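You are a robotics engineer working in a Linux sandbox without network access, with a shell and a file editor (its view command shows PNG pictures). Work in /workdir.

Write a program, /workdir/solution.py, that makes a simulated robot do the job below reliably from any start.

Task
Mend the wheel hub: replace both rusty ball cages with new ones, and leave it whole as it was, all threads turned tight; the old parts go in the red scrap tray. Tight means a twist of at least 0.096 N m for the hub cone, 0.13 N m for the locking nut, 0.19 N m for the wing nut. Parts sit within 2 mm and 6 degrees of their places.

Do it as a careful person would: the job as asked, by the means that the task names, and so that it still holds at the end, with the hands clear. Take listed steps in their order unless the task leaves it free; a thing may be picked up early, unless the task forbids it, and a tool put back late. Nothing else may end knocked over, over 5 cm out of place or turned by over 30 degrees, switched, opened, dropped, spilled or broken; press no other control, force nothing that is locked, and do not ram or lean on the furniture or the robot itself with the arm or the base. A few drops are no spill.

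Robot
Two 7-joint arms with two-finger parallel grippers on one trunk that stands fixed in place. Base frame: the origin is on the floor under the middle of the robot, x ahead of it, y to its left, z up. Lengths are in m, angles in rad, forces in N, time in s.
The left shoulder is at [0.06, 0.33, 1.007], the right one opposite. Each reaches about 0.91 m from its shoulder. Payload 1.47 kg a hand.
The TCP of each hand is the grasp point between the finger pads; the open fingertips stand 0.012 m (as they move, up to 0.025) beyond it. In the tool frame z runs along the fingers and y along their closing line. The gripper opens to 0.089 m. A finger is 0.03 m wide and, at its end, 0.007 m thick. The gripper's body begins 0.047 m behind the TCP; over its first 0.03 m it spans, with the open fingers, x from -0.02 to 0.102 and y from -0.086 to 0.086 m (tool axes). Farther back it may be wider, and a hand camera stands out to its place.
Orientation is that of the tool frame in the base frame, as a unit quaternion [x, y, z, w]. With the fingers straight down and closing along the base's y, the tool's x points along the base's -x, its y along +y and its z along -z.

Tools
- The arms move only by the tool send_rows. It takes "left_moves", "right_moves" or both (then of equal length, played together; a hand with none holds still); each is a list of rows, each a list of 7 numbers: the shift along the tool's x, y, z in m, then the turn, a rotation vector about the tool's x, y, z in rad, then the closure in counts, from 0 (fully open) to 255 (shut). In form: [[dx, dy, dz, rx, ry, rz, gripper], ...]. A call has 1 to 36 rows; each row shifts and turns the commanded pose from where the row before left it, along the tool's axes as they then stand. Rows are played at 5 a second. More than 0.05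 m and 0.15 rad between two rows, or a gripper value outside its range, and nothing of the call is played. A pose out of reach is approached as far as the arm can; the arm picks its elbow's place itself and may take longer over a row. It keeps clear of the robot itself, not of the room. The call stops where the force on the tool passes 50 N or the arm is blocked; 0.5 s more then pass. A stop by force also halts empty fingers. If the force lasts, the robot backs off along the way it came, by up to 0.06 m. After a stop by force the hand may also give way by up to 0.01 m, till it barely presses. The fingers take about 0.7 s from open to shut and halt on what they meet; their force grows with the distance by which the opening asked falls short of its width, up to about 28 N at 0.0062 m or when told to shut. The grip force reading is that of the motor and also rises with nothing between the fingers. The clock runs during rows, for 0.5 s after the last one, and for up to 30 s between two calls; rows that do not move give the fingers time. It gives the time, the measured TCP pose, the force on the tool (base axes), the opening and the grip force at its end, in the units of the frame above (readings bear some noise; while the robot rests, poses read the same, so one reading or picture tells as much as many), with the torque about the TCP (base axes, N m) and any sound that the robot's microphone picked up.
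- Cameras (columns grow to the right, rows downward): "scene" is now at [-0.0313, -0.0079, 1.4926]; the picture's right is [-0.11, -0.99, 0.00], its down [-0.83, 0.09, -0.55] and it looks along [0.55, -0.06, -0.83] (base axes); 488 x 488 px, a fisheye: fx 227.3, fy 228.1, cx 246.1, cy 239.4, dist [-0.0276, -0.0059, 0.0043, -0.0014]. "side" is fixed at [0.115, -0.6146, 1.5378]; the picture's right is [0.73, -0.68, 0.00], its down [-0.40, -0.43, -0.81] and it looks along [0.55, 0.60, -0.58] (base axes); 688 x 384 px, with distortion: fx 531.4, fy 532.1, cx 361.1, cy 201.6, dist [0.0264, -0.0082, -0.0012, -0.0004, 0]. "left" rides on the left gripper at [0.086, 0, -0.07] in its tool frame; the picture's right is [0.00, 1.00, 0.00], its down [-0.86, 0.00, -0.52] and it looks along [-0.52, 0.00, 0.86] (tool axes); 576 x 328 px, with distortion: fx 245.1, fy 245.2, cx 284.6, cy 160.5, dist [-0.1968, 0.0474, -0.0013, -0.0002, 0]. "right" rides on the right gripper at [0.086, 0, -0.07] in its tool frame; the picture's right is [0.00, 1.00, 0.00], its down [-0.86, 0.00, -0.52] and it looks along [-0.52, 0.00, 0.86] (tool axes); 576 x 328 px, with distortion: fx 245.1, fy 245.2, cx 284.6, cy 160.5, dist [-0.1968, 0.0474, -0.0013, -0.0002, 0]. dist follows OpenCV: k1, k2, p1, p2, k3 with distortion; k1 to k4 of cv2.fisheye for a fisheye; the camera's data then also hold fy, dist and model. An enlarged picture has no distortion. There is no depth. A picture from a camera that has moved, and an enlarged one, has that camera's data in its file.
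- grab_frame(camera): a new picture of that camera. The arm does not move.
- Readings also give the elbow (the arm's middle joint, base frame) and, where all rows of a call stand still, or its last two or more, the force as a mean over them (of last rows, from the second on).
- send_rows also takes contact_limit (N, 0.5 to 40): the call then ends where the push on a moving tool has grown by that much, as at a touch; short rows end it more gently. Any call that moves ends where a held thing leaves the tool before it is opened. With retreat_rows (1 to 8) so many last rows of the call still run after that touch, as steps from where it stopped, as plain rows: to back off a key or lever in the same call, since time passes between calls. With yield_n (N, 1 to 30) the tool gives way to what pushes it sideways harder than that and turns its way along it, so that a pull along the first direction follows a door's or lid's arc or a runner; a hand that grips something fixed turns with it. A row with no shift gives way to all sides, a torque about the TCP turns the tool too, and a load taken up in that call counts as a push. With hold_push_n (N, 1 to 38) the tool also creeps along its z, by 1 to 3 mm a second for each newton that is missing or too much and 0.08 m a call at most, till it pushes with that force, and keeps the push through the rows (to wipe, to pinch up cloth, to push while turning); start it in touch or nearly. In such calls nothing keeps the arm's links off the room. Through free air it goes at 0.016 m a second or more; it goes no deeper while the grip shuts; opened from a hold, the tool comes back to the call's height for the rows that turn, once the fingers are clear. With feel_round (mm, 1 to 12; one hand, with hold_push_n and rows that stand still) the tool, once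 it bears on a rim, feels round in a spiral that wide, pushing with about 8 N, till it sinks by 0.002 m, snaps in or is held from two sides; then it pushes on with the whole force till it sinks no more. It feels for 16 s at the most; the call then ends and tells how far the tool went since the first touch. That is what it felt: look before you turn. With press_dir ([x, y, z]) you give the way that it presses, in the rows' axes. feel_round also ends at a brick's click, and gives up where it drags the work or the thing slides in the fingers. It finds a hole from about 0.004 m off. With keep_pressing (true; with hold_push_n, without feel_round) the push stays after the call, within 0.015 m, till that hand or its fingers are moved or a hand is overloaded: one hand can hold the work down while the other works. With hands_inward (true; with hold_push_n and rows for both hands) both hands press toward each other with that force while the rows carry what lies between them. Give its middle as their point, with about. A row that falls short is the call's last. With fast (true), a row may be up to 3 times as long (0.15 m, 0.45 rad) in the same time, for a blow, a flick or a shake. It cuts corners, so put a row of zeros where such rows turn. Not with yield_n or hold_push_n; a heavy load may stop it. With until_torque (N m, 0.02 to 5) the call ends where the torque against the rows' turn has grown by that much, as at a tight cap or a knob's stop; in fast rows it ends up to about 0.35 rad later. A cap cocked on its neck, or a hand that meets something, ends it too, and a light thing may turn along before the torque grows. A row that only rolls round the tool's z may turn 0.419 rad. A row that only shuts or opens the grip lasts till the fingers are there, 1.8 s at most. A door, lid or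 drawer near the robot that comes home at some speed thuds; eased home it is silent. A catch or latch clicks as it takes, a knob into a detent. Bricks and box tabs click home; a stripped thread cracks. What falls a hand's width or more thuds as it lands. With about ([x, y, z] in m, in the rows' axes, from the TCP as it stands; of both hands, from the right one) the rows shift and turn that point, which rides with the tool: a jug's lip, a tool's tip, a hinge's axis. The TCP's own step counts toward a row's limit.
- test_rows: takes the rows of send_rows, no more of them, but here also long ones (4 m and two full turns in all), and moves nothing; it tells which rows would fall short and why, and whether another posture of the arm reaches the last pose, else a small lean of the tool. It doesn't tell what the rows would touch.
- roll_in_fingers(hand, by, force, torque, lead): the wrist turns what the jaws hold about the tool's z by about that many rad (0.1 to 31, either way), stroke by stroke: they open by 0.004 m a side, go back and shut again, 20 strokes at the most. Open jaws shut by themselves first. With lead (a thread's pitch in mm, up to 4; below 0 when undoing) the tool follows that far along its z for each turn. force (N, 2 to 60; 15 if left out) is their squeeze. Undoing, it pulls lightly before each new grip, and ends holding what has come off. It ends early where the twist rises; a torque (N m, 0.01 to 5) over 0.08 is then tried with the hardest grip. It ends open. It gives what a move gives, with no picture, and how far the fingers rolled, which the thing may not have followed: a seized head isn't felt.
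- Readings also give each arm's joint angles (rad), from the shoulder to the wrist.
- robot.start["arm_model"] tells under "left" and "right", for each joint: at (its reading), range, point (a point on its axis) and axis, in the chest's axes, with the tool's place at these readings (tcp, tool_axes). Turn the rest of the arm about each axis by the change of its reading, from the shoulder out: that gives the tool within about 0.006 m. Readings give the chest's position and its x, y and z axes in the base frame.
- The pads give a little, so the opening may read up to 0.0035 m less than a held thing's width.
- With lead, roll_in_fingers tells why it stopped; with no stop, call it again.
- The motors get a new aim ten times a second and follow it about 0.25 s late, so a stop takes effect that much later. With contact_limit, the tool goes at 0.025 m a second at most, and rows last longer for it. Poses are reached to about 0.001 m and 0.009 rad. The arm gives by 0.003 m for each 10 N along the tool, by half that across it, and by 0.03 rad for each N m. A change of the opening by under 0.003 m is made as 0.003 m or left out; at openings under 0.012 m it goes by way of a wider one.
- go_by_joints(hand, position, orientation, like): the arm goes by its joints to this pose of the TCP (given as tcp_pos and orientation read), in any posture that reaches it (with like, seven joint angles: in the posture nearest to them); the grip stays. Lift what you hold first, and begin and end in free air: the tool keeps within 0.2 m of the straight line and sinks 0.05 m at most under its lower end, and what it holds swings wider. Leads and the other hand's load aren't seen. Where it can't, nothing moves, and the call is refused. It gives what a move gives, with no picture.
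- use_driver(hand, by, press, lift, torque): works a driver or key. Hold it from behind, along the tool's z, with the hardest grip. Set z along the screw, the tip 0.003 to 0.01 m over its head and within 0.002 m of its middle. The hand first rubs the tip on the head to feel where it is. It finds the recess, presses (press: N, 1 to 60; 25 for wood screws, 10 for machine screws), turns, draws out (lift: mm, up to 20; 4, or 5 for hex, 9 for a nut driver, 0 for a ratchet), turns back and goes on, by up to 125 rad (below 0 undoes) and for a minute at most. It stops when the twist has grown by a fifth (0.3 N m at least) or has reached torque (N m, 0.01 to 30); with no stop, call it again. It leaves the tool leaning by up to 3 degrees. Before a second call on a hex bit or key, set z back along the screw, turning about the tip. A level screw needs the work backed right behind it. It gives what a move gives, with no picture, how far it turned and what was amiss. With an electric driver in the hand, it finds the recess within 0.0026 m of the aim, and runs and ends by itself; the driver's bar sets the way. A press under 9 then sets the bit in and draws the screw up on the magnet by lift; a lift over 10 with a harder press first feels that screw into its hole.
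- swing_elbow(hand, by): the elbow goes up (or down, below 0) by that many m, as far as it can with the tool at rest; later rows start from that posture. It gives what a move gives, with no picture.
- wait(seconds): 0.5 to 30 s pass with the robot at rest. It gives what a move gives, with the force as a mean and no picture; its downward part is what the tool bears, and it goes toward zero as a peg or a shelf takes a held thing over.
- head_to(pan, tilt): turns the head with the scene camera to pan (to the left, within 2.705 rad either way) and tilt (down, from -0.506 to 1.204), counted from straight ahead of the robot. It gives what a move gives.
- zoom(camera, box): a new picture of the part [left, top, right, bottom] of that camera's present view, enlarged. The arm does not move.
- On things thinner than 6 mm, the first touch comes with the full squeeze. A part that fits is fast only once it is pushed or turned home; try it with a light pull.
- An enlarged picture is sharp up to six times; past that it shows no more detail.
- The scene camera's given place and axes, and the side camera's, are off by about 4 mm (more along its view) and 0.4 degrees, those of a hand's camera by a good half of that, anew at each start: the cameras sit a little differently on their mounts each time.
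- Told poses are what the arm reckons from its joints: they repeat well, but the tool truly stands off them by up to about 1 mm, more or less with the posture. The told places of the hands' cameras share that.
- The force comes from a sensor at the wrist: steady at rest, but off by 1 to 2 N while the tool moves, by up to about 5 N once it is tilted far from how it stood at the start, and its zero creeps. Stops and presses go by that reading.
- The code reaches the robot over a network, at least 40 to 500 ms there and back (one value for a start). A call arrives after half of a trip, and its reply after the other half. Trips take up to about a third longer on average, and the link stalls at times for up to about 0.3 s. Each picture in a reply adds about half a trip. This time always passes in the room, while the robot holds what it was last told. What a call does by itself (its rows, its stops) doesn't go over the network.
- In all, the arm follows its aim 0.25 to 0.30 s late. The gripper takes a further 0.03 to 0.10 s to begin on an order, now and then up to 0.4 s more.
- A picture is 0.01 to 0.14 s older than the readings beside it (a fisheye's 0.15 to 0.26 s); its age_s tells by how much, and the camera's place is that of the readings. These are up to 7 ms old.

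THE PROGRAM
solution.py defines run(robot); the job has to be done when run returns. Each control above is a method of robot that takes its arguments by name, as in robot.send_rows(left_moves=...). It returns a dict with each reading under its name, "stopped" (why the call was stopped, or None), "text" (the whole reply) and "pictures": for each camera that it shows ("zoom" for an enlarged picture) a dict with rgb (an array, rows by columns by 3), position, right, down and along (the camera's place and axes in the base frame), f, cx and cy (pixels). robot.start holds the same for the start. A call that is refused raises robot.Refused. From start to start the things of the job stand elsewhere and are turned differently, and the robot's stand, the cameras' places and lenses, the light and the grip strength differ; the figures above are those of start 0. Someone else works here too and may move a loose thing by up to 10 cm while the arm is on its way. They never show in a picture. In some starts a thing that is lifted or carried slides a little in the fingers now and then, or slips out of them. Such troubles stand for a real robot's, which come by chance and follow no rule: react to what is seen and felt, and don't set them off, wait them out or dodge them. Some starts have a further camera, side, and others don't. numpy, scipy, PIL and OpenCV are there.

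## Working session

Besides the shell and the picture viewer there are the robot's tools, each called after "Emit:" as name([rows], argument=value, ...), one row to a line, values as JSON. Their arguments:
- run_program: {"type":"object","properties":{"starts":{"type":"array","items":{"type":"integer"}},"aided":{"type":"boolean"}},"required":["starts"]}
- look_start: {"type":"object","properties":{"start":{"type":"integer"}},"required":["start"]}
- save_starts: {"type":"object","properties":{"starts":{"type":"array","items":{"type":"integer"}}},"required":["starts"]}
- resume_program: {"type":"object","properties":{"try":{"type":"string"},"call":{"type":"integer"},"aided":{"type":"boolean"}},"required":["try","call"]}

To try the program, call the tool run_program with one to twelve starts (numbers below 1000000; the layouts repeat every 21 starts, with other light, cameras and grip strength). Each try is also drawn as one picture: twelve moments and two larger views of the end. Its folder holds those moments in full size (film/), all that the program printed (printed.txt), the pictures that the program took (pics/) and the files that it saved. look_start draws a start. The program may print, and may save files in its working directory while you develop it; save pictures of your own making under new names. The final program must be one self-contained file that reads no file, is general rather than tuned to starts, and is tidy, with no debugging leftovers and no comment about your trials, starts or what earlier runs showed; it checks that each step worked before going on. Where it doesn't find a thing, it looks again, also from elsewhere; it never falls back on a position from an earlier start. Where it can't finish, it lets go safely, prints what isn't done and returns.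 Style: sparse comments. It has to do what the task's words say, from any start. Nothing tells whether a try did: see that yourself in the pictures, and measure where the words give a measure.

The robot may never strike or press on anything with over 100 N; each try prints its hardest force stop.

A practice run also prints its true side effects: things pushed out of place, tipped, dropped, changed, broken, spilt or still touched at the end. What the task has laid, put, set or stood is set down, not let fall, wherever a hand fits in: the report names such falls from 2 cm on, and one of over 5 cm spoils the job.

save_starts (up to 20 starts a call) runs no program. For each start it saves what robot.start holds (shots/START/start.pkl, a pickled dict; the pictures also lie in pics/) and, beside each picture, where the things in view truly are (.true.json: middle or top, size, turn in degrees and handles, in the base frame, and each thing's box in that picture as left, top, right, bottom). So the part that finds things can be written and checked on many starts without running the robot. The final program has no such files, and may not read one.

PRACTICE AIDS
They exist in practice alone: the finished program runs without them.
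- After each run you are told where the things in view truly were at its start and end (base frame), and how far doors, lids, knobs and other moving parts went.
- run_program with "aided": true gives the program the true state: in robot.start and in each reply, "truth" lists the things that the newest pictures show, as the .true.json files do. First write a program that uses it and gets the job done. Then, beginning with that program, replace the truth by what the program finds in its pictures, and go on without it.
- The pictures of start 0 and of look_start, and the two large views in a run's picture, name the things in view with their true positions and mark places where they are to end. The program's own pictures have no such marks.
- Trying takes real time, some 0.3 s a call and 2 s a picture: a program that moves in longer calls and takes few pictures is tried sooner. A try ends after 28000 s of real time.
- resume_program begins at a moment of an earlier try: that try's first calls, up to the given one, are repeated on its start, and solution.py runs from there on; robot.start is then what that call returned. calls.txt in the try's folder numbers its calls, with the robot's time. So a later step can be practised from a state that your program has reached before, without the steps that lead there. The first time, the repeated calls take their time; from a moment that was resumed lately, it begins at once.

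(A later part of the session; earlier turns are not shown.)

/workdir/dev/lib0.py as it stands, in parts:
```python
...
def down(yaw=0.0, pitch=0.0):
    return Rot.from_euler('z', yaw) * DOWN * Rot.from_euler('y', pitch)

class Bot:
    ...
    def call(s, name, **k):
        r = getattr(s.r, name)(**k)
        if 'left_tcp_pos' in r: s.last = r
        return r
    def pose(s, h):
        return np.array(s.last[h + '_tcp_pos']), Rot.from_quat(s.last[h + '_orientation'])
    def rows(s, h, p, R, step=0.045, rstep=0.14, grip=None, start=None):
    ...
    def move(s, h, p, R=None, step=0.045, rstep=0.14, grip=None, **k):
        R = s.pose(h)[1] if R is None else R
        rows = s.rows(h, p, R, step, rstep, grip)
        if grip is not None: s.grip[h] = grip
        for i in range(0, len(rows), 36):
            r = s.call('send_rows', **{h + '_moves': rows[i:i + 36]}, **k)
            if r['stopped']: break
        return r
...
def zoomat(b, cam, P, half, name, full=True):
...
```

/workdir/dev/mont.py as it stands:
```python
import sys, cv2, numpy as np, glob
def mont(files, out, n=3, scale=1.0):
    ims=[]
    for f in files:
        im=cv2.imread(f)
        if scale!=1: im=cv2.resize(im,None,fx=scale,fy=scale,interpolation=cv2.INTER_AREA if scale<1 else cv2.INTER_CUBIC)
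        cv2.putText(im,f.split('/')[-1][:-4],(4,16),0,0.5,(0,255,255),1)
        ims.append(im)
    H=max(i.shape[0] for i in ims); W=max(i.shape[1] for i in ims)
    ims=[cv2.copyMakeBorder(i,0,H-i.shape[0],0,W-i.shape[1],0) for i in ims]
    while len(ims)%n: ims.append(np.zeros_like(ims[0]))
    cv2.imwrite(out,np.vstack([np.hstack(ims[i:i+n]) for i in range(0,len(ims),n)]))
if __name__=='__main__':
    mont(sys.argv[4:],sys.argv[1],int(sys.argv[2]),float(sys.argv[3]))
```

View /tmp/v/m.png

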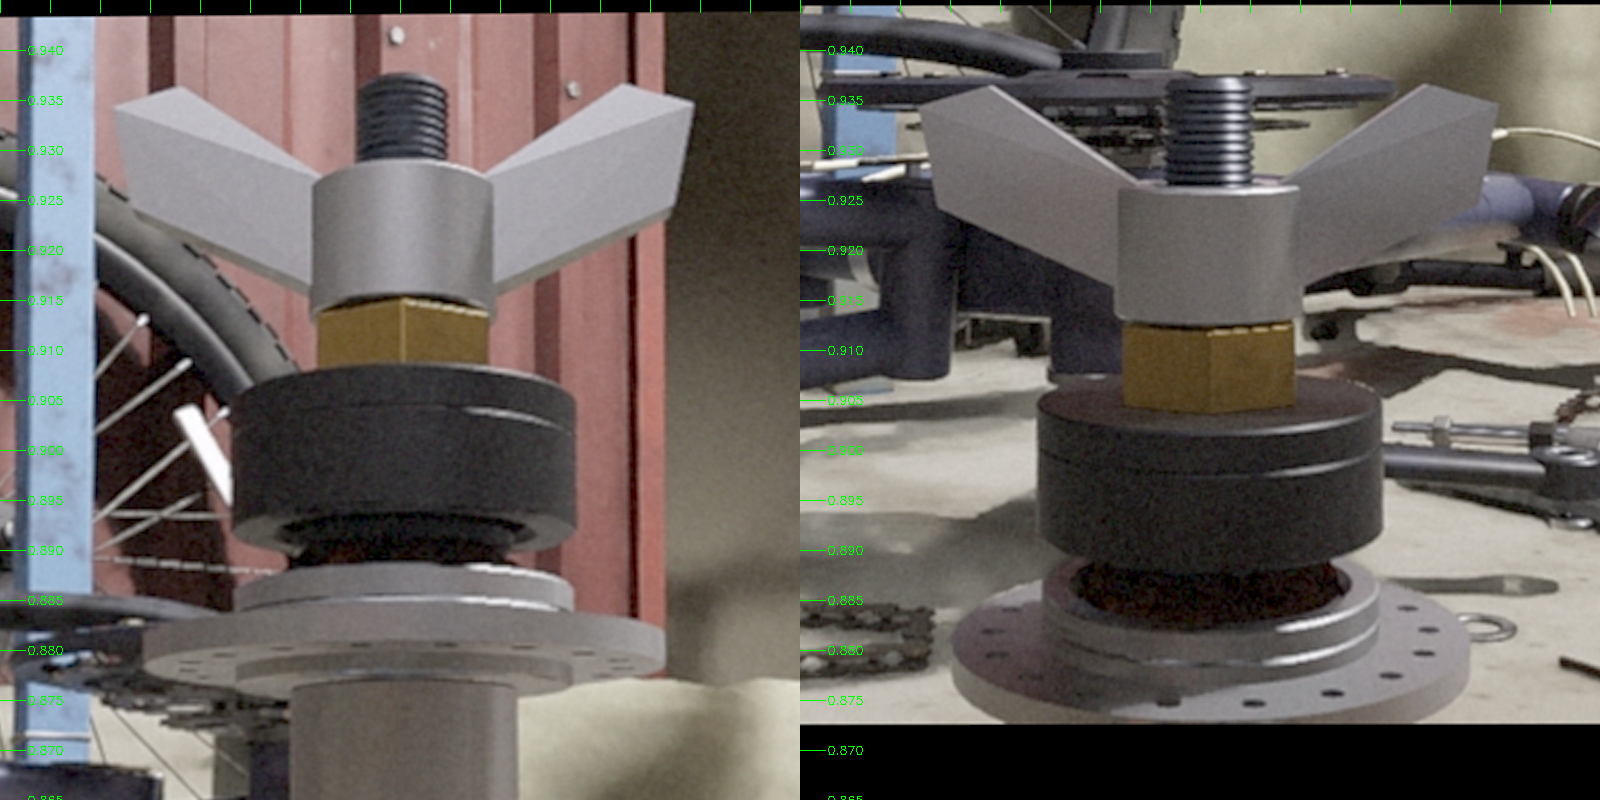

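```bash
cd /workdir; cat >> dev/lib0.py <<'E'

CAM_P = np.array([0.086, 0, -0.07])
CAM_A = np.array([-0.5175, 0, 0.8557])
def cam_pose(c, target):
    a = np.array(target, float) - c; a /= np.linalg.norm(a)
    yaw = np.arctan2(a[1], a[0]); pitch = np.arccos(-a[2]) - np.arcsin(0.5175)
    R = down(yaw, -pitch)
    return np.array(c) - R.apply(CAM_P), R
def show(b, h, tag=''):
    r = b.last
    p, R = b.pose(h)
    z = R.apply([0, 0, 1]); x = R.apply([-1, 0, 0])
    print(tag, 't=%.1f' % r['time'], p.round(4), 'z', z.round(4), 'yaw %.3f' % np.arctan2(x[1], x[0]), 'F', r[h + '_ft_force'], 'T', r[h + '_wrist_torque'], 'w', r[h + '_gripper_width'], 'g', r[h + '_grip_force'], 'q7', r[h + '_joint angles'][6], r['stopped'], flush=True)
def truth(b, *names):
    for t in b.last.get('truth', []):
        if t['name'] in names and 'centre' in t: print('   ', t['name'], t['centre'], t['yaw'], t['tilt'])
E
cat > dev/e2.py <<'E'
def run(robot):
    b = Bot(robot)
    zoom = lambda *a: zoomat(b, *a)
    hub = np.array([0.65, 0.15, 0])
    p, R = cam_pose([0.56, -0.10, 0.95], [0.65, 0.15, 0.92])
    b.move('right', p, R); show(b, 'right')
    b.move('left', [0.6, 0.15, 1.03], down(np.pi / 2)); show(b, 'left')
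    for i in range(3):
        b.move('left', [0.65, 0.15, 1.0], down(np.pi / 2)); show(b, 'left', 'again')
    for i in range(3):
        b.call('send_rows', left_moves=[[0, 0, 0, 0, 0, 0, 0]]); show(b, 'left', 'zero')
    for d in [0.0003] * 5 + [-0.0003] * 5:
        b.call('send_rows', left_moves=[[d, 0, 0, 0, 0, 0, 0]]); show(b, 'left', 'x')
    for d in [0.0003] * 5 + [-0.0003] * 5:
        b.call('send_rows', left_moves=[[0, d, 0, 0, 0, 0, 0]]); show(b, 'left', 'y')
    for g in [0, 50, 100, 150, 180, 200, 230, 255]:
        b.call('send_rows', left_moves=[[0, 0, 0, 0, 0, 0, g]]); show(b, 'left', 'g%d' % g)
        if g in (0, 100, 150, 200, 255):
            zoom('right', [0.65, 0.15, 0.99], 55, 'fing%d' % g, False)
    b.call('send_rows', left_moves=[[0, 0, 0, 0, 0, 0, 150]]); b.grip['left'] = 150
    b.move('left', [0.65, 0.15, 0.941], step=0.01, contact_limit=5); show(b, 'left')
    zoom('right', [0.65, 0.15, 0.92], 40, 'pre', False)
    r = b.call('send_rows', left_moves=[[0, 0, 0, 0, 0, 0, 255]]); show(b, 'left'); print(r['text'])
    zoom('right', [0.65, 0.15, 0.92], 40, 'grip', False)
    zoom('left', [0.65, 0.15, 0.92], 80, 'gripL', True)
    for k in range(8):
        r = b.call('send_rows', left_moves=[[0, 0, -0.001 * 0.39 / 6.283, 0, 0, -0.39, 255]]); show(b, 'left')
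    print(r['text'])
    zoom('right', [0.65, 0.15, 0.92], 40, 'turned', False)
    print(b.last.get('truth'))
E
cat dev/lib0.py dev/e2.py > solution.py
```

```text
(no output)
```

Emit:
run_program(starts=[0], aided=true)

```text
start 0: the program ran to its end; ended at 50 s after 65 calls; force stops 0; side effects: hb wing is still touched; picture: runs/004_start0/film.png
truly, at the start (base frame, m): new ball cage middle [0.545, 0.0, 0.774], turned -90.0 degrees; hub shell middle [0.65, 0.15, 0.85], turned -90.0 degrees; new ball cage middle [0.545, -0.06, 0.774], turned -90.0 degrees; dust shield middle [0.65, 0.15, 0.898], turned -90.0 degrees; locking nut middle [0.65, 0.15, 0.909], turned -90.0 degrees; wing nut middle [0.65, 0.15, 0.925], turned -90.0 degrees; red scrap tray top [0.653, -0.016, 0.763], turned -19.0 degrees; red scrap tray middle [0.653, -0.016, 0.771], turned -19.0 degrees
truly, at the end (base frame, m): new ball cage middle [0.545, 0.0, 0.774], turned -90.0 degrees; hub shell middle [0.65, 0.15, 0.85], turned -90.0 degrees; new ball cage middle [0.545, -0.06, 0.774], turned -90.0 degrees; dust shield middle [0.65, 0.15, 0.898], turned -90.0 degrees; hub cone middle [0.65, 0.15, 0.894], turned -90.0 degrees; locking nut middle [0.65, 0.15, 0.909], turned -90.0 degrees; wing nut middle [0.65, 0.15, 0.925], turned 66.0 degrees; rusty ball cage middle [0.65, 0.15, 0.886], turned -90.0 degrees; red scrap tray top [0.653, -0.016, 0.763], turned -19.0 degrees; axle jig middle [0.65, 0.15, 0.848], turned -90.0 degrees; hub board middle [0.61, 0.15, 0.767], turned -90.0 degrees; red scrap tray middle [0.653, -0.016, 0.771], turned -19.0 degrees; box spanner middle [0.878, 0.102, 0.767], turned -72.0 degrees; pliers handle middle [0.874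, 0.01, 0.755], turned to -0.0 degrees (shut -6.0, open 32.0); pliers middle [0.866, 0.006, 0.755], turned -90.0 degrees; leaflet middle [0.841, -0.235, 0.883], turned -90.0 degrees
truly, parts that move: pliers handle turns from -6 (shut) to 32 (open) degrees: -0 at the start, -0 to -0 on the way, -0 at the end
0.1039,  0.9666]), 'right': array([-0.9069,  0.4195,  0.0392]), 'down': array([0.1078, 0.1412, 0.9841]), 'along': array([ 0.4073,  0.8967, -0.1733]), 'f': 978.5, 'cx': 290.4, 'cy': 156.9, 'age_s': 0.031}
3.99 times; it has an f, cx and cy of its own
[{'name': 'new ball cage', 'centre': [0.545, 0.0, 0.774], 'size': [0.026, 0.026, 0.006], 'yaw': -90.0, 'tilt': 0, 'foot_top_z': [0.771, 0.777]}, {'name': 'hub shell', 'centre': [0.65, 0.15, 0.85], 'size': [0.052, 0.052, 0.072], 'yaw': -90.0, 'tilt': 0, 'foot_top_z': [0.814, 0.886]}, {'name': 'new ball cage', 'centre': [0.545, -0.06, 0.774], 'size': [0.026, 0.026, 0.006], 'yaw': -90.0, 'tilt': 0, 'foot_top_z': [0.771, 0.777]}, {'name': 'dust shield', 'centre': [0.65, 0.15, 0.898], 'size': [0.035, 0.035, 0.013], 'yaw': -90.0, 'tilt': 0, 'foot_top_z': [0.892, 0.905]}, {'name': 'locking nut', 'centre': [0.65, 0.15, 0.909], 'size': [0.017, 0.02, 0.008], 'yaw': -90.0, 'tilt': 0, 'foot_top_z': [0.905, 0.913]}, {'name': 'wing nut', 'centre': [0.65, 0.15, 0.925], 'size': [0.058, 0.019, 0.023], 'yaw': 66.0, 'tilt': 0, 'foot_top_z': [0.914, 0.937]}, {'name': 'rusty ball cage', 'centre': [0.65, 0.15, 0.886], 'size': [0.026, 0.026, 0.006], 'yaw': -90.0, 'tilt': 0, 'foot_top_z': [0.883, 0.889]}, {'name': 'red scrap tray', 'top': [0.653, -0.016, 0.763], 'size': [0.12, 0.09], 'yaw': -19.0}, {'name': 'axle jig', 'centre': [0.65, 0.15, 0.848], 'size': [0.14, 0.12, 0.178], 'yaw': -90.0, 'tilt': 0, 'foot_top_z': [0.759, 0.937]}, {'name':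 'hub board', 'centre': [0.61, 0.15, 0.767], 'size': [0.84, 0.26, 0.035], 'yaw': -90.0, 'tilt': 0, 'foot_top_z': [0.75, 0.785]}, {'name': 'red scrap tray', 'centre': [0.653, -0.016, 0.771], 'size': [0.13, 0.1, 0.024], 'yaw': -19.0, 'tilt': 0, 'foot_top_z': [0.759, 0.783]}, {'name': 'box spanner', 'centre': [0.878, 0.102, 0.767], 'size': [0.209, 0.024, 0.064], 'yaw': -72.0, 'tilt': 97, 'foot_top_z': [0.745, 0.79]}, {'name': 'pliers handle', 'centre': [0.874, 0.01, 0.755], 'moves': 'turns', 'axis': [0.0, 0.0, -1.0], 'pivot': [0.898, 0.005, 0.755], 'now': -0.0, 'shut_open': [-6.0, 32.0]}, {'name': 'pliers', 'centre': [0.866, 0.006, 0.755], 'size': [0.03, 0.19, 0.011], 'yaw': -90.0, 'tilt': 0, 'foot_top_z': [0.749, 0.761]}, {'name': 'leaflet', 'centre': [0.841, -0.235, 0.883], 'size': [0.42, 0.193, 0.265], 'yaw': -90.0, 'tilt': 0, 'foot_top_z': [0.75, 1.015]}, {'name': 'crank bolt', 'centre': [1.011, 0.118, 0.761], 'size': [0.024, 0.024, 0.023], 'yaw': -90.0, 'tilt': 180, 'foot_top_z': [0.75, 0.773]}]
```

```bash
cd /workdir/runs/004_start0; grep -v -E "position|times;|^\[\{" printed.txt | cut -c1-220; python3 ../../dev/mont.py /tmp/v/m.png 3 1 fing0.png fing100.png fing150.png fing200.png fing255.png pre.png grip.png turned.png gripL.png
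```

```text
 t=3.0 [ 0.5808 -0.003   0.984 ] z [ 0.2909  0.6968 -0.6556] yaw 1.095 F [-0.8, 0.4, -1.1] T [0.08, -0.11, -0.11] w 0.0888 g 0.1 q7 -3.058 None
 t=6.2 [0.6003 0.1502 1.029 ] z [-0.0042  0.0014 -1.    ] yaw 1.571 F [-0.1, -0.5, -0.1] T [0.06, -0.02, -0.01] w 0.0888 g 0.1 q7 -1.421 None
again t=8.0 [0.6494 0.15   1.0018] z [ 0.  0. -1.] yaw 1.568 F [0.1, 0.0, 0.3] T [-0.01, 0.01, 0.0] w 0.0888 g 0.0 q7 -1.471 None
again t=9.6 [0.6501 0.1498 0.9994] z [ 0.  0. -1.] yaw 1.568 F [0.1, 0.0, 0.3] T [-0.02, 0.0, 0.0] w 0.0888 g 0.1 q7 -1.473 None
again t=10.4 [0.6498 0.1501 0.9995] z [ 0.0071 -0.0014 -1.    ] yaw 1.579 F [-0.2, 0.3, 0.2] T [-0.04, -0.03, 0.0] w 0.0888 g 0.0 q7 -1.464 None
zero t=11.2 [0.6498 0.1502 0.9998] z [ 0.0085  0.     -1.    ] yaw 1.578 F [0.0, 0.3, 0.3] T [-0.05, 0.0, 0.0] w 0.0888 g 0.0 q7 -1.464 None
zero t=12.0 [0.6498 0.1502 0.9997] z [ 0.0085  0.     -1.    ] yaw 1.578 F [-0.1, 0.1, 0.3] T [-0.02, -0.02, 0.0] w 0.0888 g 0.0 q7 -1.464 None
zero t=12.8 [0.6498 0.1501 0.9997] z [ 0.0085  0.     -1.    ] yaw 1.578 F [0.0, 0.4, 0.3] T [-0.06, -0.01, 0.0] w 0.0888 g 0.0 q7 -1.464 None
x t=13.6 [0.6498 0.1502 0.9997] z [ 0.0085  0.     -1.    ] yaw 1.578 F [-0.1, 0.3, 0.4] T [-0.05, -0.03, 0.0] w 0.0888 g 0.0 q7 -1.464 None
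x t=14.4 [0.6498 0.1501 0.9997] z [ 0.0085  0.     -1.    ] yaw 1.578 F [-0.2, 0.4, 0.5] T [-0.07, -0.04, 0.0] w 0.0888 g 0.1 q7 -1.464 None
x t=15.2 [0.6497 0.1488 1.    ] z [ 0.0085  0.     -1.    ] yaw 1.578 F [-0.1, 0.2, 0.5] T [-0.04, -0.02, 0.0] w 0.0888 g 0.1 q7 -1.463 None
x t=16.0 [0.6497 0.149  0.9999] z [ 0.0085  0.     -1.    ] yaw 1.578 F [-0.1, 0.0, 0.4] T [-0.02, -0.01, 0.0] w 0.0888 g 0.0 q7 -1.463 None
x t=16.9 [0.6497 0.149  0.9999] z [ 0.0085  0.     -1.    ] yaw 1.578 F [-0.1, 0.1, 0.4] T [-0.03, -0.02, 0.0] w 0.0888 g 0.0 q7 -1.463 None
x t=17.6 [0.6497 0.149  0.9999] z [ 0.0085  0.     -1.    ] yaw 1.578 F [-0.1, 0.1, 0.4] T [-0.03, -0.02, 0.0] w 0.0888 g 0.0 q7 -1.463 None
x t=18.4 [0.6497 0.149  0.9999] z [ 0.0085  0.     -1.    ] yaw 1.578 F [0.0, 0.2, 0.5] T [-0.04, 0.0, 0.0] w 0.0888 g 0.0 q7 -1.463 None
x t=19.2 [0.6497 0.149  0.9999] z [ 0.0085  0.     -1.    ] yaw 1.578 F [0.0, 0.0, 0.5] T [-0.02, -0.01, 0.0] w 0.0888 g 0.0 q7 -1.463 None
x t=20.1 [0.6499 0.1502 0.9998] z [ 0.0085  0.     -1.    ] yaw 1.579 F [-0.1, 0.1, 0.2] T [-0.02, -0.01, 0.0] w 0.0888 g 0.0 q7 -1.464 None
x t=20.9 [0.6499 0.1501 0.9998] z [ 0.0085  0.     -1.    ] yaw 1.578 F [-0.1, -0.1, 0.3] T [0.0, -0.03, 0.0] w 0.0888 g 0.2 q7 -1.464 None
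y t=21.7 [0.6499 0.1501 0.9998] z [ 0.0085  0.     -1.    ] yaw 1.578 F [0.2, 0.0, 0.4] T [-0.01, 0.02, 0.0] w 0.0888 g 0.0 q7 -1.464 None
y t=22.5 [0.6499 0.1501 0.9998] z [ 0.0085  0.     -1.    ] yaw 1.578 F [0.0, 0.1, 0.3] T [-0.02, -0.01, 0.0] w 0.0888 g 0.1 q7 -1.464 None
y t=23.3 [0.6491 0.1506 1.    ] z [ 0.0085  0.     -1.    ] yaw 1.578 F [0.2, 0.0, 0.3] T [-0.01, 0.03, -0.01] w 0.0888 g 0.2 q7 -1.463 None
y t=24.1 [0.6492 0.1506 0.9998] z [ 0.0085  0.     -1.    ] yaw 1.578 F [0.5, 0.0, 0.5] T [-0.01, 0.07, -0.01] w 0.0888 g 0.0 q7 -1.463 None
y t=24.9 [0.6492 0.1506 0.9998] z [ 0.0085  0.     -1.    ] yaw 1.578 F [0.4, 0.2, 0.4] T [-0.03, 0.06, 0.0] w 0.0888 g 0.1 q7 -1.463 None
y t=25.7 [0.6492 0.1506 0.9998] z [ 0.0085  0.     -1.    ] yaw 1.578 F [0.2, 0.1, 0.2] T [-0.02, 0.03, 0.0] w 0.0888 g 0.0 q7 -1.463 None
y t=26.5 [0.6492 0.1506 0.9998] z [ 0.0085  0.     -1.    ] yaw 1.578 F [0.4, 0.0, 0.4] T [-0.01, 0.06, -0.01] w 0.0888 g 0.0 q7 -1.463 None
y t=27.3 [0.6492 0.1506 0.9998] z [ 0.0085  0.     -1.    ] yaw 1.578 F [0.1, 0.2, 0.2] T [-0.04, 0.02, -0.01] w 0.0888 g 0.1 q7 -1.463 None
y t=28.1 [0.6499 0.1503 0.9995] z [ 0.0071 -0.0014 -1.    ] yaw 1.579 F [0.4, 0.1, 0.2] T [-0.02, 0.06, -0.01] w 0.0888 g 0.1 q7 -1.464 None
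y t=28.9 [0.65   0.1502 0.9999] z [ 0.0085  0.     -1.    ] yaw 1.578 F [0.3, 0.1, 0.1] T [-0.02, 0.04, -0.01] w 0.0888 g 0.1 q7 -1.464 None
g0 t=29.7 [0.65   0.1502 0.9998] z [ 0.0085  0.     -1.    ] yaw 1.578 F [0.4, 0.2, 0.3] T [-0.04, 0.06, -0.01] w 0.0888 g 0.1 q7 -1.464 None
g50 t=30.9 [0.65   0.1502 0.9998] z [ 0.0085  0.     -1.    ] yaw 1.578 F [0.3, 0.2, 0.3] T [-0.04, 0.04, -0.01] w 0.0721 g 0.1 q7 -1.464 None
g100 t=31.9 [0.65   0.1502 0.9998] z [ 0.0085  0.     -1.    ] yaw 1.578 F [0.3, 0.2, 0.4] T [-0.04, 0.05, -0.01] w 0.054 g 0.1 q7 -1.464 None
g150 t=33.1 [0.65   0.1502 0.9998] z [ 0.0085  0.     -1.    ] yaw 1.578 F [0.3, 0.3, 0.2] T [-0.05, 0.04, -0.01] w 0.0369 g 0.1 q7 -1.464 None
g180 t=34.3 [0.65   0.1502 0.9998] z [ 0.0085  0.     -1.    ] yaw 1.578 F [0.4, 0.0, 0.2] T [-0.01, 0.05, -0.01] w 0.026 g 0.0 q7 -1.463 None
g200 t=35.3 [0.65   0.1502 0.9998] z [ 0.0085  0.     -1.    ] yaw 1.578 F [0.0, 0.2, 0.3] T [-0.03, 0.0, -0.02] w 0.0188 g 0.1 q7 -1.463 None
g230 t=36.5 [0.65   0.1503 0.9998] z [ 0.0085  0.     -1.    ] yaw 1.578 F [0.3, 0.1, 0.2] T [-0.03, 0.05, -0.01] w 0.008 g 0.1 q7 -1.464 None
g255 t=37.5 [0.65   0.1503 0.9998] z [ 0.0085  0.     -1.    ] yaw 1.578 F [0.2, 0.1, 0.4] T [-0.03, 0.03, -0.01] w 0.0 g 22.5 q7 -1.464 None
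 t=41.9 [0.6494 0.1503 0.941 ] z [ 0.0071 -0.0014 -1.    ] yaw 1.579 F [-0.1, 0.0, 0.2] T [-0.01, -0.02, 0.0] w 0.0369 g 0.0 q7 -1.492 None
 t=43.3 [0.6497 0.1502 0.9414] z [ 0.0085  0.     -1.    ] yaw 1.578 F [1.4, 0.2, 0.6] T [-0.07, 0.0, -0.01] w 0.0188 g 27.8 q7 -1.492 None
time: 43.3
left_tcp_pos: [0.6497, 0.1502, 0.9414]
left_orientation: [0.71, -0.705, 0.003, -0.003]
left_ft_force: [1.4, 0.2, 0.6]
left_mean force: [0.76, 0.14, 0.4]
left_wrist_torque: [-0.07, 0.0, -0.01]
left_gripper_width: 0.0188
left_grip_force: 27.8
left_joint angles: [0.787, 0.616, -0.688, 1.4, 0.396, 1.255, -1.492]
left_elbow: [0.2269, 0.21, 1.2231]
right_tcp_pos: [0.581, -0.0034, 0.9842]
right_orientation: [-0.483, 0.771, 0.239, 0.339]
right_ft_force: [-0.7, 0.2, -0.6]
right_mean force: [-0.82, 0.22, -0.75]
right_wrist_torque: [0.06, -0.08, -0.07]
right_gripper_width: 0.0888
right_grip_force: 0.0
right_joint angles: [2.323, -1.529, -1.386, 2.004, -1.48, 0.867, -3.056]
right_elbow: [0.297, -0.508, 1.0289]
left joints allow a turn about the tool's z of: [1.745, -4.887]
chest axes: [[1.0, 0.0, 0.0], [0.0, 1.0, 0.0], [0.0, 0.0, 1.0]]
head pan, tilt: [-0.112, 0.988]
 t=44.6 [0.6499 0.1498 0.9414] z [ 2.8e-03  5.0e-04 -1.0e+00] yaw 1.958 F [0.4, -0.4, 0.7] T [-0.01, 0.01, -0.25] w 0.0188 g 28.2 q7 -1.129 None
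 t=45.4 [0.6498 0.1499 0.9414] z [ 0.0034  0.0029 -1.    ] yaw 2.353 F [0.2, 0.3, 0.6] T [-0.01, -0.01, -0.1] w 0.0188 g 28.1 q7 -0.766 None
 t=46.2 [0.6498 0.1499 0.9415] z [ 0.0027  0.0035 -1.    ] yaw 2.747 F [-0.3, 0.1, 1.0] T [-0.03, -0.05, -0.01] w 0.0188 g 27.8 q7 -0.391 None
 t=47.0 [0.6499 0.15   0.9413] z [ 0.002  0.004 -1.   ] yaw 3.134 F [-0.3, 0.2, 0.7] T [0.01, -0.02, -0.04] w 0.0188 g 28.1 q7 -0.035 None
 t=47.8 [0.65   0.15   0.9413] z [ 0.0012  0.0043 -1.    ] yaw -2.757 F [-0.5, 0.0, 0.5] T [0.01, -0.02, 0.0] w 0.0188 g 27.9 q7 0.339 None
 t=48.6 [0.65   0.15   0.9414] z [ 0.  0. -1.] yaw -2.368 F [0.2, 0.4, 0.3] T [-0.04, 0.04, -0.01] w 0.0188 g 28.1 q7 0.696 None
 t=49.4 [0.65   0.1501 0.9415] z [-0.0017 -0.0011 -1.    ] yaw -1.977 F [0.2, 0.1, 0.2] T [-0.06, -0.01, -0.05] w 0.0188 g 28.0 q7 1.068 None
 t=50.2 [0.65   0.1501 0.9415] z [-0.     -0.0028 -1.    ] yaw -1.586 F [-0.1, -0.3, 0.0] T [0.03, 0.04, 0.01] w 0.0188 g 28.2 q7 1.431 None
time: 50.2
left_tcp_pos: [0.65, 0.1501, 0.9415]
left_orientation: [0.713, 0.702, -0.001, 0.001]
left_ft_force: [-0.1, -0.3, 0.0]
left_wrist_torque: [0.03, 0.04, 0.01]
left_gripper_width: 0.0188
left_grip_force: 28.2
left_joint angles: [1.028, 0.869, -1.19, 1.349, 0.799, 1.435, 1.431]
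left_elbow: [0.2242, 0.1528, 1.1809]
right_tcp_pos: [0.581, -0.0033, 0.9842]
right_orientation: [-0.483, 0.771, 0.239, 0.339]
right_ft_force: [-1.0, 0.1, -0.6]
right_wrist_torque: [0.07, -0.11, -0.1]
right_gripper_width: 0.0888
right_grip_force: 0.0
right_joint angles: [2.323, -1.529, -1.386, 2.004, -1.48, 0.867, -3.056]
right_elbow: [0.297, -0.508, 1.0289]
left joints allow a turn about the tool's z of: [4.887, -1.745]
chest axes: [[1.0, 0.0, 0.0], [0.0, 1.0, 0.0], [0.0, 0.0, 1.0]]
head pan, tilt: [-0.112, 0.988]
```

View /tmp/v/m.png

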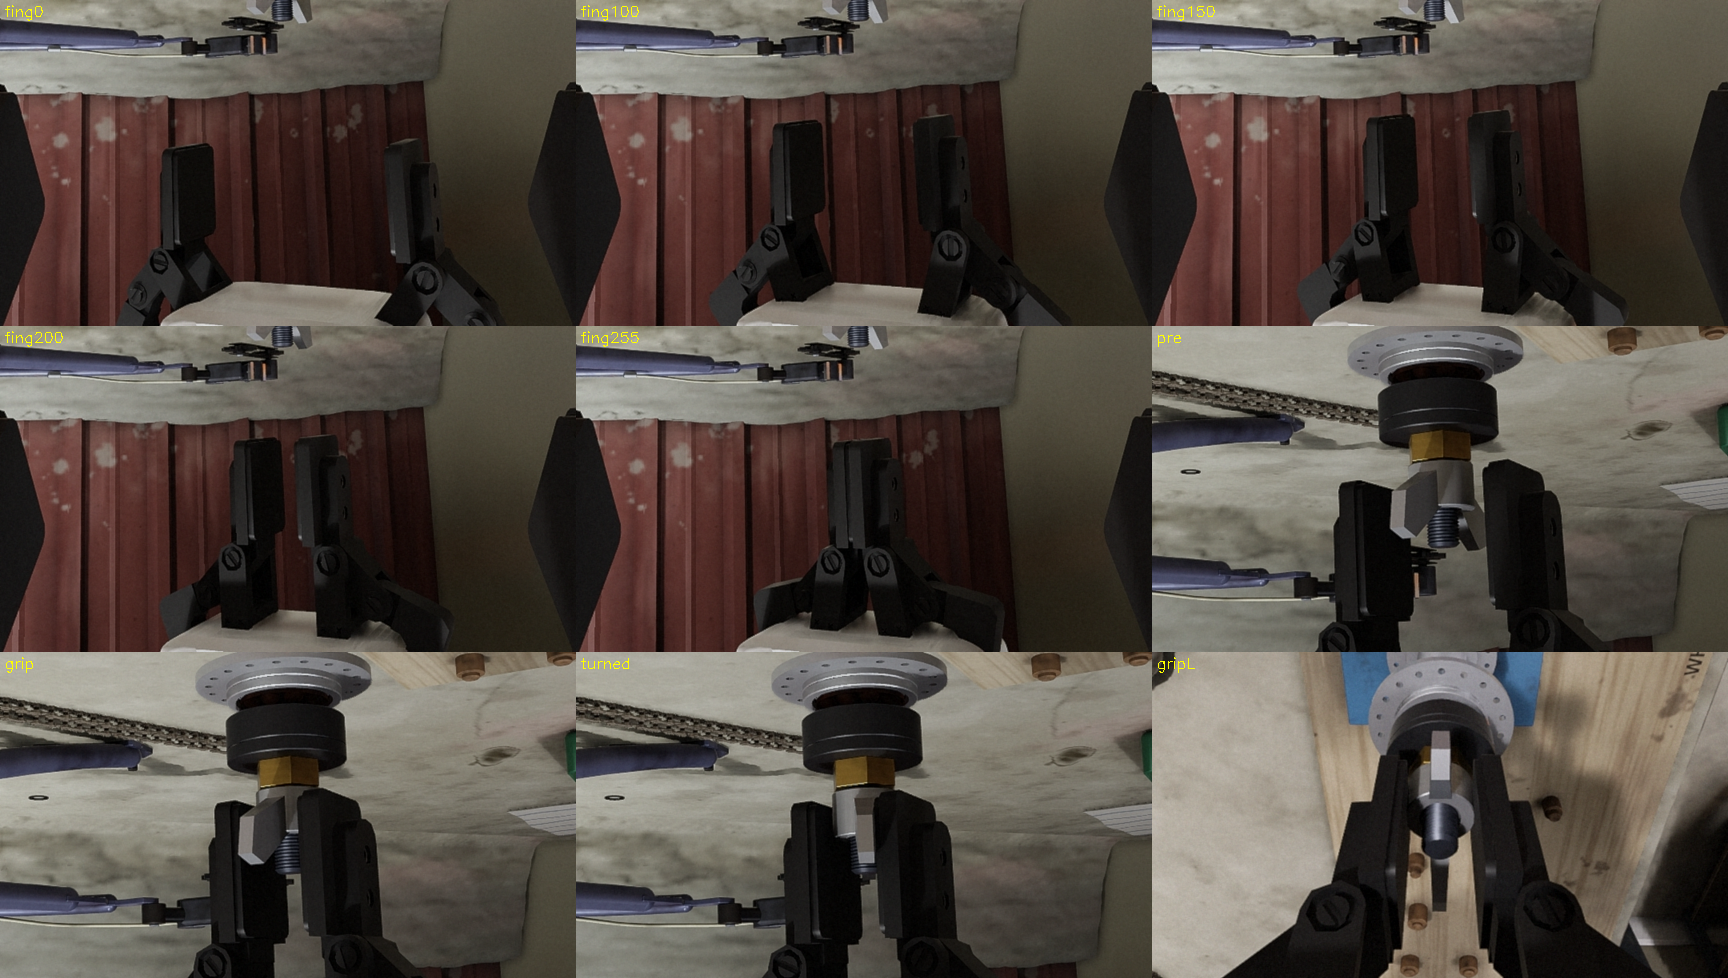

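```bash
cd /workdir; cat > dev/lib1.py <<'E'
import time
class Arm:
    def __init__(s, b, h):
        s.b, s.h = b, h; s.g = 0; s.sync()
    def sync(s): s.p, s.R = s.b.pose(s.h)
    def send(s, rows, **k):
        for i in range(0, len(rows), 36):
            part = rows[i:i + 36]
            r = s.b.call('send_rows', **{s.h + '_moves': [[*map(float, x[:6]), int(x[6])] for x in part]}, **k)
            s.g = part[-1][6]
            if r['stopped'] or 'hold_push_n' in k:
                s.sync(); return r
            for x in part:
                s.p = s.p + s.R.apply(x[:3]); s.R = s.R * Rot.from_rotvec(x[3:6])
        return r
    def go(s, p, R=None, step=0.045, rstep=0.14, grip=None, **k):
        R = s.R if R is None else R
        return s.send(s.b.rows(s.h, p, R, step, rstep, s.g if grip is None else grip, (s.p, s.R)), **k)
    def roll(s, a, dz=0, g=None, step=0.41):
        n = int(np.ceil(abs(a) / step))
        return [[0, 0, dz / n, 0, 0, a / n, s.g if g is None else g]] * n
def cnt(w): return int(np.clip(round(255 * (1 - w / 0.0895)), 0, 255))
def G(g): return [[0, 0, 0, 0, 0, 0, g]]
E
cat > dev/e3.py <<'E'
def run(robot):
    b = Bot(robot); t0 = time.time()
    zoom = lambda *a: zoomat(b, *a)
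    L, Rr = Arm(b, 'left'), Arm(b, 'right')
    Rr.go(*cam_pose([0.56, -0.10, 0.95], [0.65, 0.15, 0.92]))
    L.go([0.65, 0.15, 1.0], down(np.pi / 2), grip=150); show(b, 'left')
    L.go([0.65, 0.15, 0.941]); show(b, 'left')
    for k in range(16):
        r = L.send(G(255) + L.roll(-np.pi, -0.0005, 255)); show(b, 'left', 'turn %d' % k); truth(b, 'wing nut')
        if k % 4 == 0:
            b.call('grab_frame', camera='right'); truth(b, 'wing nut')
        L.send([[0, 0, -0.001, 0, 0, 0, 255]] + G(255) * 2); show(b, 'left', '  pull')
        L.send([[0, 0, 0.001, 0, 0, 0, 255]] + G(30) + L.roll(np.pi, 0, 30)); show(b, 'left', '  back')
        print(time.time() - t0)
    zoom('right', [0.65, 0.15, 0.92], 40, 'turned', False)
E
cat dev/lib0.py dev/lib1.py dev/e3.py > solution.py
```

```text
(no output)
```

Emit:
run_program(starts=[0], aided=true)

```text
start 0: the program ran to its end; ended at 123 s after 57 calls; force stops 0; side effects: none; picture: runs/005_start0/film.png
truly, at the start (base frame, m): new ball cage middle [0.545, 0.0, 0.774], turned -90.0 degrees; hub shell middle [0.65, 0.15, 0.85], turned -90.0 degrees; new ball cage middle [0.545, -0.06, 0.774], turned -90.0 degrees; dust shield middle [0.65, 0.15, 0.898], turned -90.0 degrees; locking nut middle [0.65, 0.15, 0.909], turned -90.0 degrees; wing nut middle [0.65, 0.15, 0.925], turned -90.0 degrees; red scrap tray top [0.653, -0.016, 0.763], turned -19.0 degrees; red scrap tray middle [0.653, -0.016, 0.771], turned -19.0 degrees
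truly, at the end (base frame, m): new ball cage middle [0.545, 0.0, 0.774], turned -90.0 degrees; hub shell middle [0.65, 0.15, 0.85], turned -90.0 degrees; new ball cage middle [0.545, -0.06, 0.774], turned -90.0 degrees; dust shield middle [0.65, 0.15, 0.898], turned -90.0 degrees; hub cone middle [0.65, 0.15, 0.894], turned -90.0 degrees; locking nut middle [0.65, 0.15, 0.909], turned -90.0 degrees; wing nut middle [0.65, 0.15, 0.931], turned -107.0 degrees; rusty ball cage middle [0.65, 0.15, 0.886], turned -90.0 degrees; red scrap tray top [0.653, -0.016, 0.763], turned -19.0 degrees; axle jig middle [0.65, 0.15, 0.848], turned -90.0 degrees; hub board middle [0.61, 0.15, 0.767], turned -90.0 degrees; red scrap tray middle [0.653, -0.016, 0.771], turned -19.0 degrees; box spanner middle [0.878, 0.102, 0.767], turned -72.0 degrees; pliers handle middle [0.874, 0.01, 0.755], turned to -0.0 degrees (shut -6.0, open 32.0); pliers middle [0.866, 0.006, 0.755], turned -90.0 degrees; leaflet middle [0.841, -0.235, 0.883], turned -90.0 degrees
truly, parts that move: pliers handle turns from -6 (shut) to 32 (open) degrees: -0 at the start, -0 to -0 on the way, -0 at the end; ninth length of chain turns from -100 (shut) to 100 (open) degrees: -0 at the start, -0 to -0 on the way, -0 at the end
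.      0.0028 -1.    ] yaw 1.564 F [0.2, -0.2, -0.2] T [0.02, 0.01, -0.01] w 0.0784 g 0.1 q7 -1.522 None
200.45086336135864
turn 12 t=96.8 [0.6499 0.1497 0.9519] z [ 0.0042  0.0014 -1.    ] yaw -1.565 F [-0.1, 1.2, 0.4] T [0.01, 0.04, 0.0] w 0.0188 g 27.5 q7 1.438 None
    wing nut [0.65, 0.149, 0.932] 69.0 0
    wing nut [0.65, 0.149, 0.932] 69.0 0
  pull t=98.1 [0.6499 0.1497 0.9522] z [ 0.0028  0.     -1.    ] yaw -1.569 F [0.0, 0.6, 0.1] T [-0.03, 0.01, 0.0] w 0.0188 g 27.8 q7 1.435 None
  back t=101.1 [0.6498 0.1496 0.951 ] z [ 0.      0.0028 -1.    ] yaw 1.565 F [-0.2, 0.4, -0.3] T [-0.06, -0.04, 0.01] w 0.0784 g 0.0 q7 -1.524 None
216.3108525276184
turn 13 t=104.1 [0.6499 0.1496 0.9522] z [ 0.0028 -0.     -1.    ] yaw -1.574 F [0.2, 0.2, 0.2] T [-0.04, 0.02, 0.0] w 0.0188 g 27.8 q7 1.429 None
    wing nut [0.65, 0.15, 0.932] -110.0 0
  pull t=105.3 [0.6498 0.1501 0.9532] z [ 0.0028 -0.     -1.    ] yaw -1.574 F [0.1, 0.0, 0.2] T [-0.01, 0.02, 0.0] w 0.0188 g 27.7 q7 1.431 None
  back t=108.5 [0.65   0.1496 0.9525] z [ 0.      0.0028 -1.    ] yaw 1.568 F [-0.1, 0.1, 0.1] T [-0.03, -0.03, -0.01] w 0.0784 g 0.1 q7 -1.52 None
231.82602977752686
turn 14 t=111.5 [0.6496 0.1497 0.9529] z [ 0.0042  0.0014 -1.    ] yaw -1.569 F [-0.1, 1.3, 0.2] T [-0.02, -0.02, 0.0] w 0.0184 g 28.0 q7 1.435 None
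    wing nut [0.65, 0.149, 0.932] 71.0 0
  pull t=112.7 [0.6498 0.1497 0.9539] z [ 0.0028 -0.     -1.    ] yaw -1.574 F [0.1, 0.6, 0.2] T [-0.03, 0.0, 0.0] w 0.0184 g 28.2 q7 1.433 None
  back t=115.9 [0.65   0.15   0.9531] z [ 0.      0.0028 -1.    ] yaw 1.571 F [0.1, 0.1, 0.0] T [-0.01, 0.0, 0.01] w 0.0788 g 0.1 q7 -1.517 None
248.24899411201477
turn 15 t=118.9 [0.6499 0.1496 0.9536] z [ 0.0042 -0.0014 -1.    ] yaw -1.574 F [0.2, -0.1, 0.0] T [0.0, 0.02, 0.0] w 0.0184 g 27.9 q7 1.431 None
    wing nut [0.65, 0.15, 0.931] -108.0 0
  pull t=120.1 [0.6498 0.1497 0.9542] z [ 0.0014 -0.0014 -1.    ] yaw -1.574 F [-0.2, 0.1, 0.0] T [-0.02, -0.03, 0.0] w 0.0184 g 27.7 q7 1.429 None
  back t=123.1 [0.6498 0.1496 0.954 ] z [ 0.      0.0028 -1.    ] yaw 1.569 F [0.2, 0.0, 0.1] T [0.0, 0.01, 0.0] w 0.0784 g 0.1 q7 -1.518 None
263.8993785381317
turned 284.6491186514229 162.77156903063033 (326, 576, 3) {'position': array([ 0.5348, -0.1037,  0.9664]), 'right': array([-0.9069,  0.4195,  0.039 ]), 'down': array([0.1077, 0.1414, 0.9841]), 'along': array([ 0.4073,  0.8967, -0.1733]), 'f': 978.5, 'cx': 290.4, 'cy': 156.9, 'age_s': 0.026}
3.99 times; it has an f, cx and cy of its own
```

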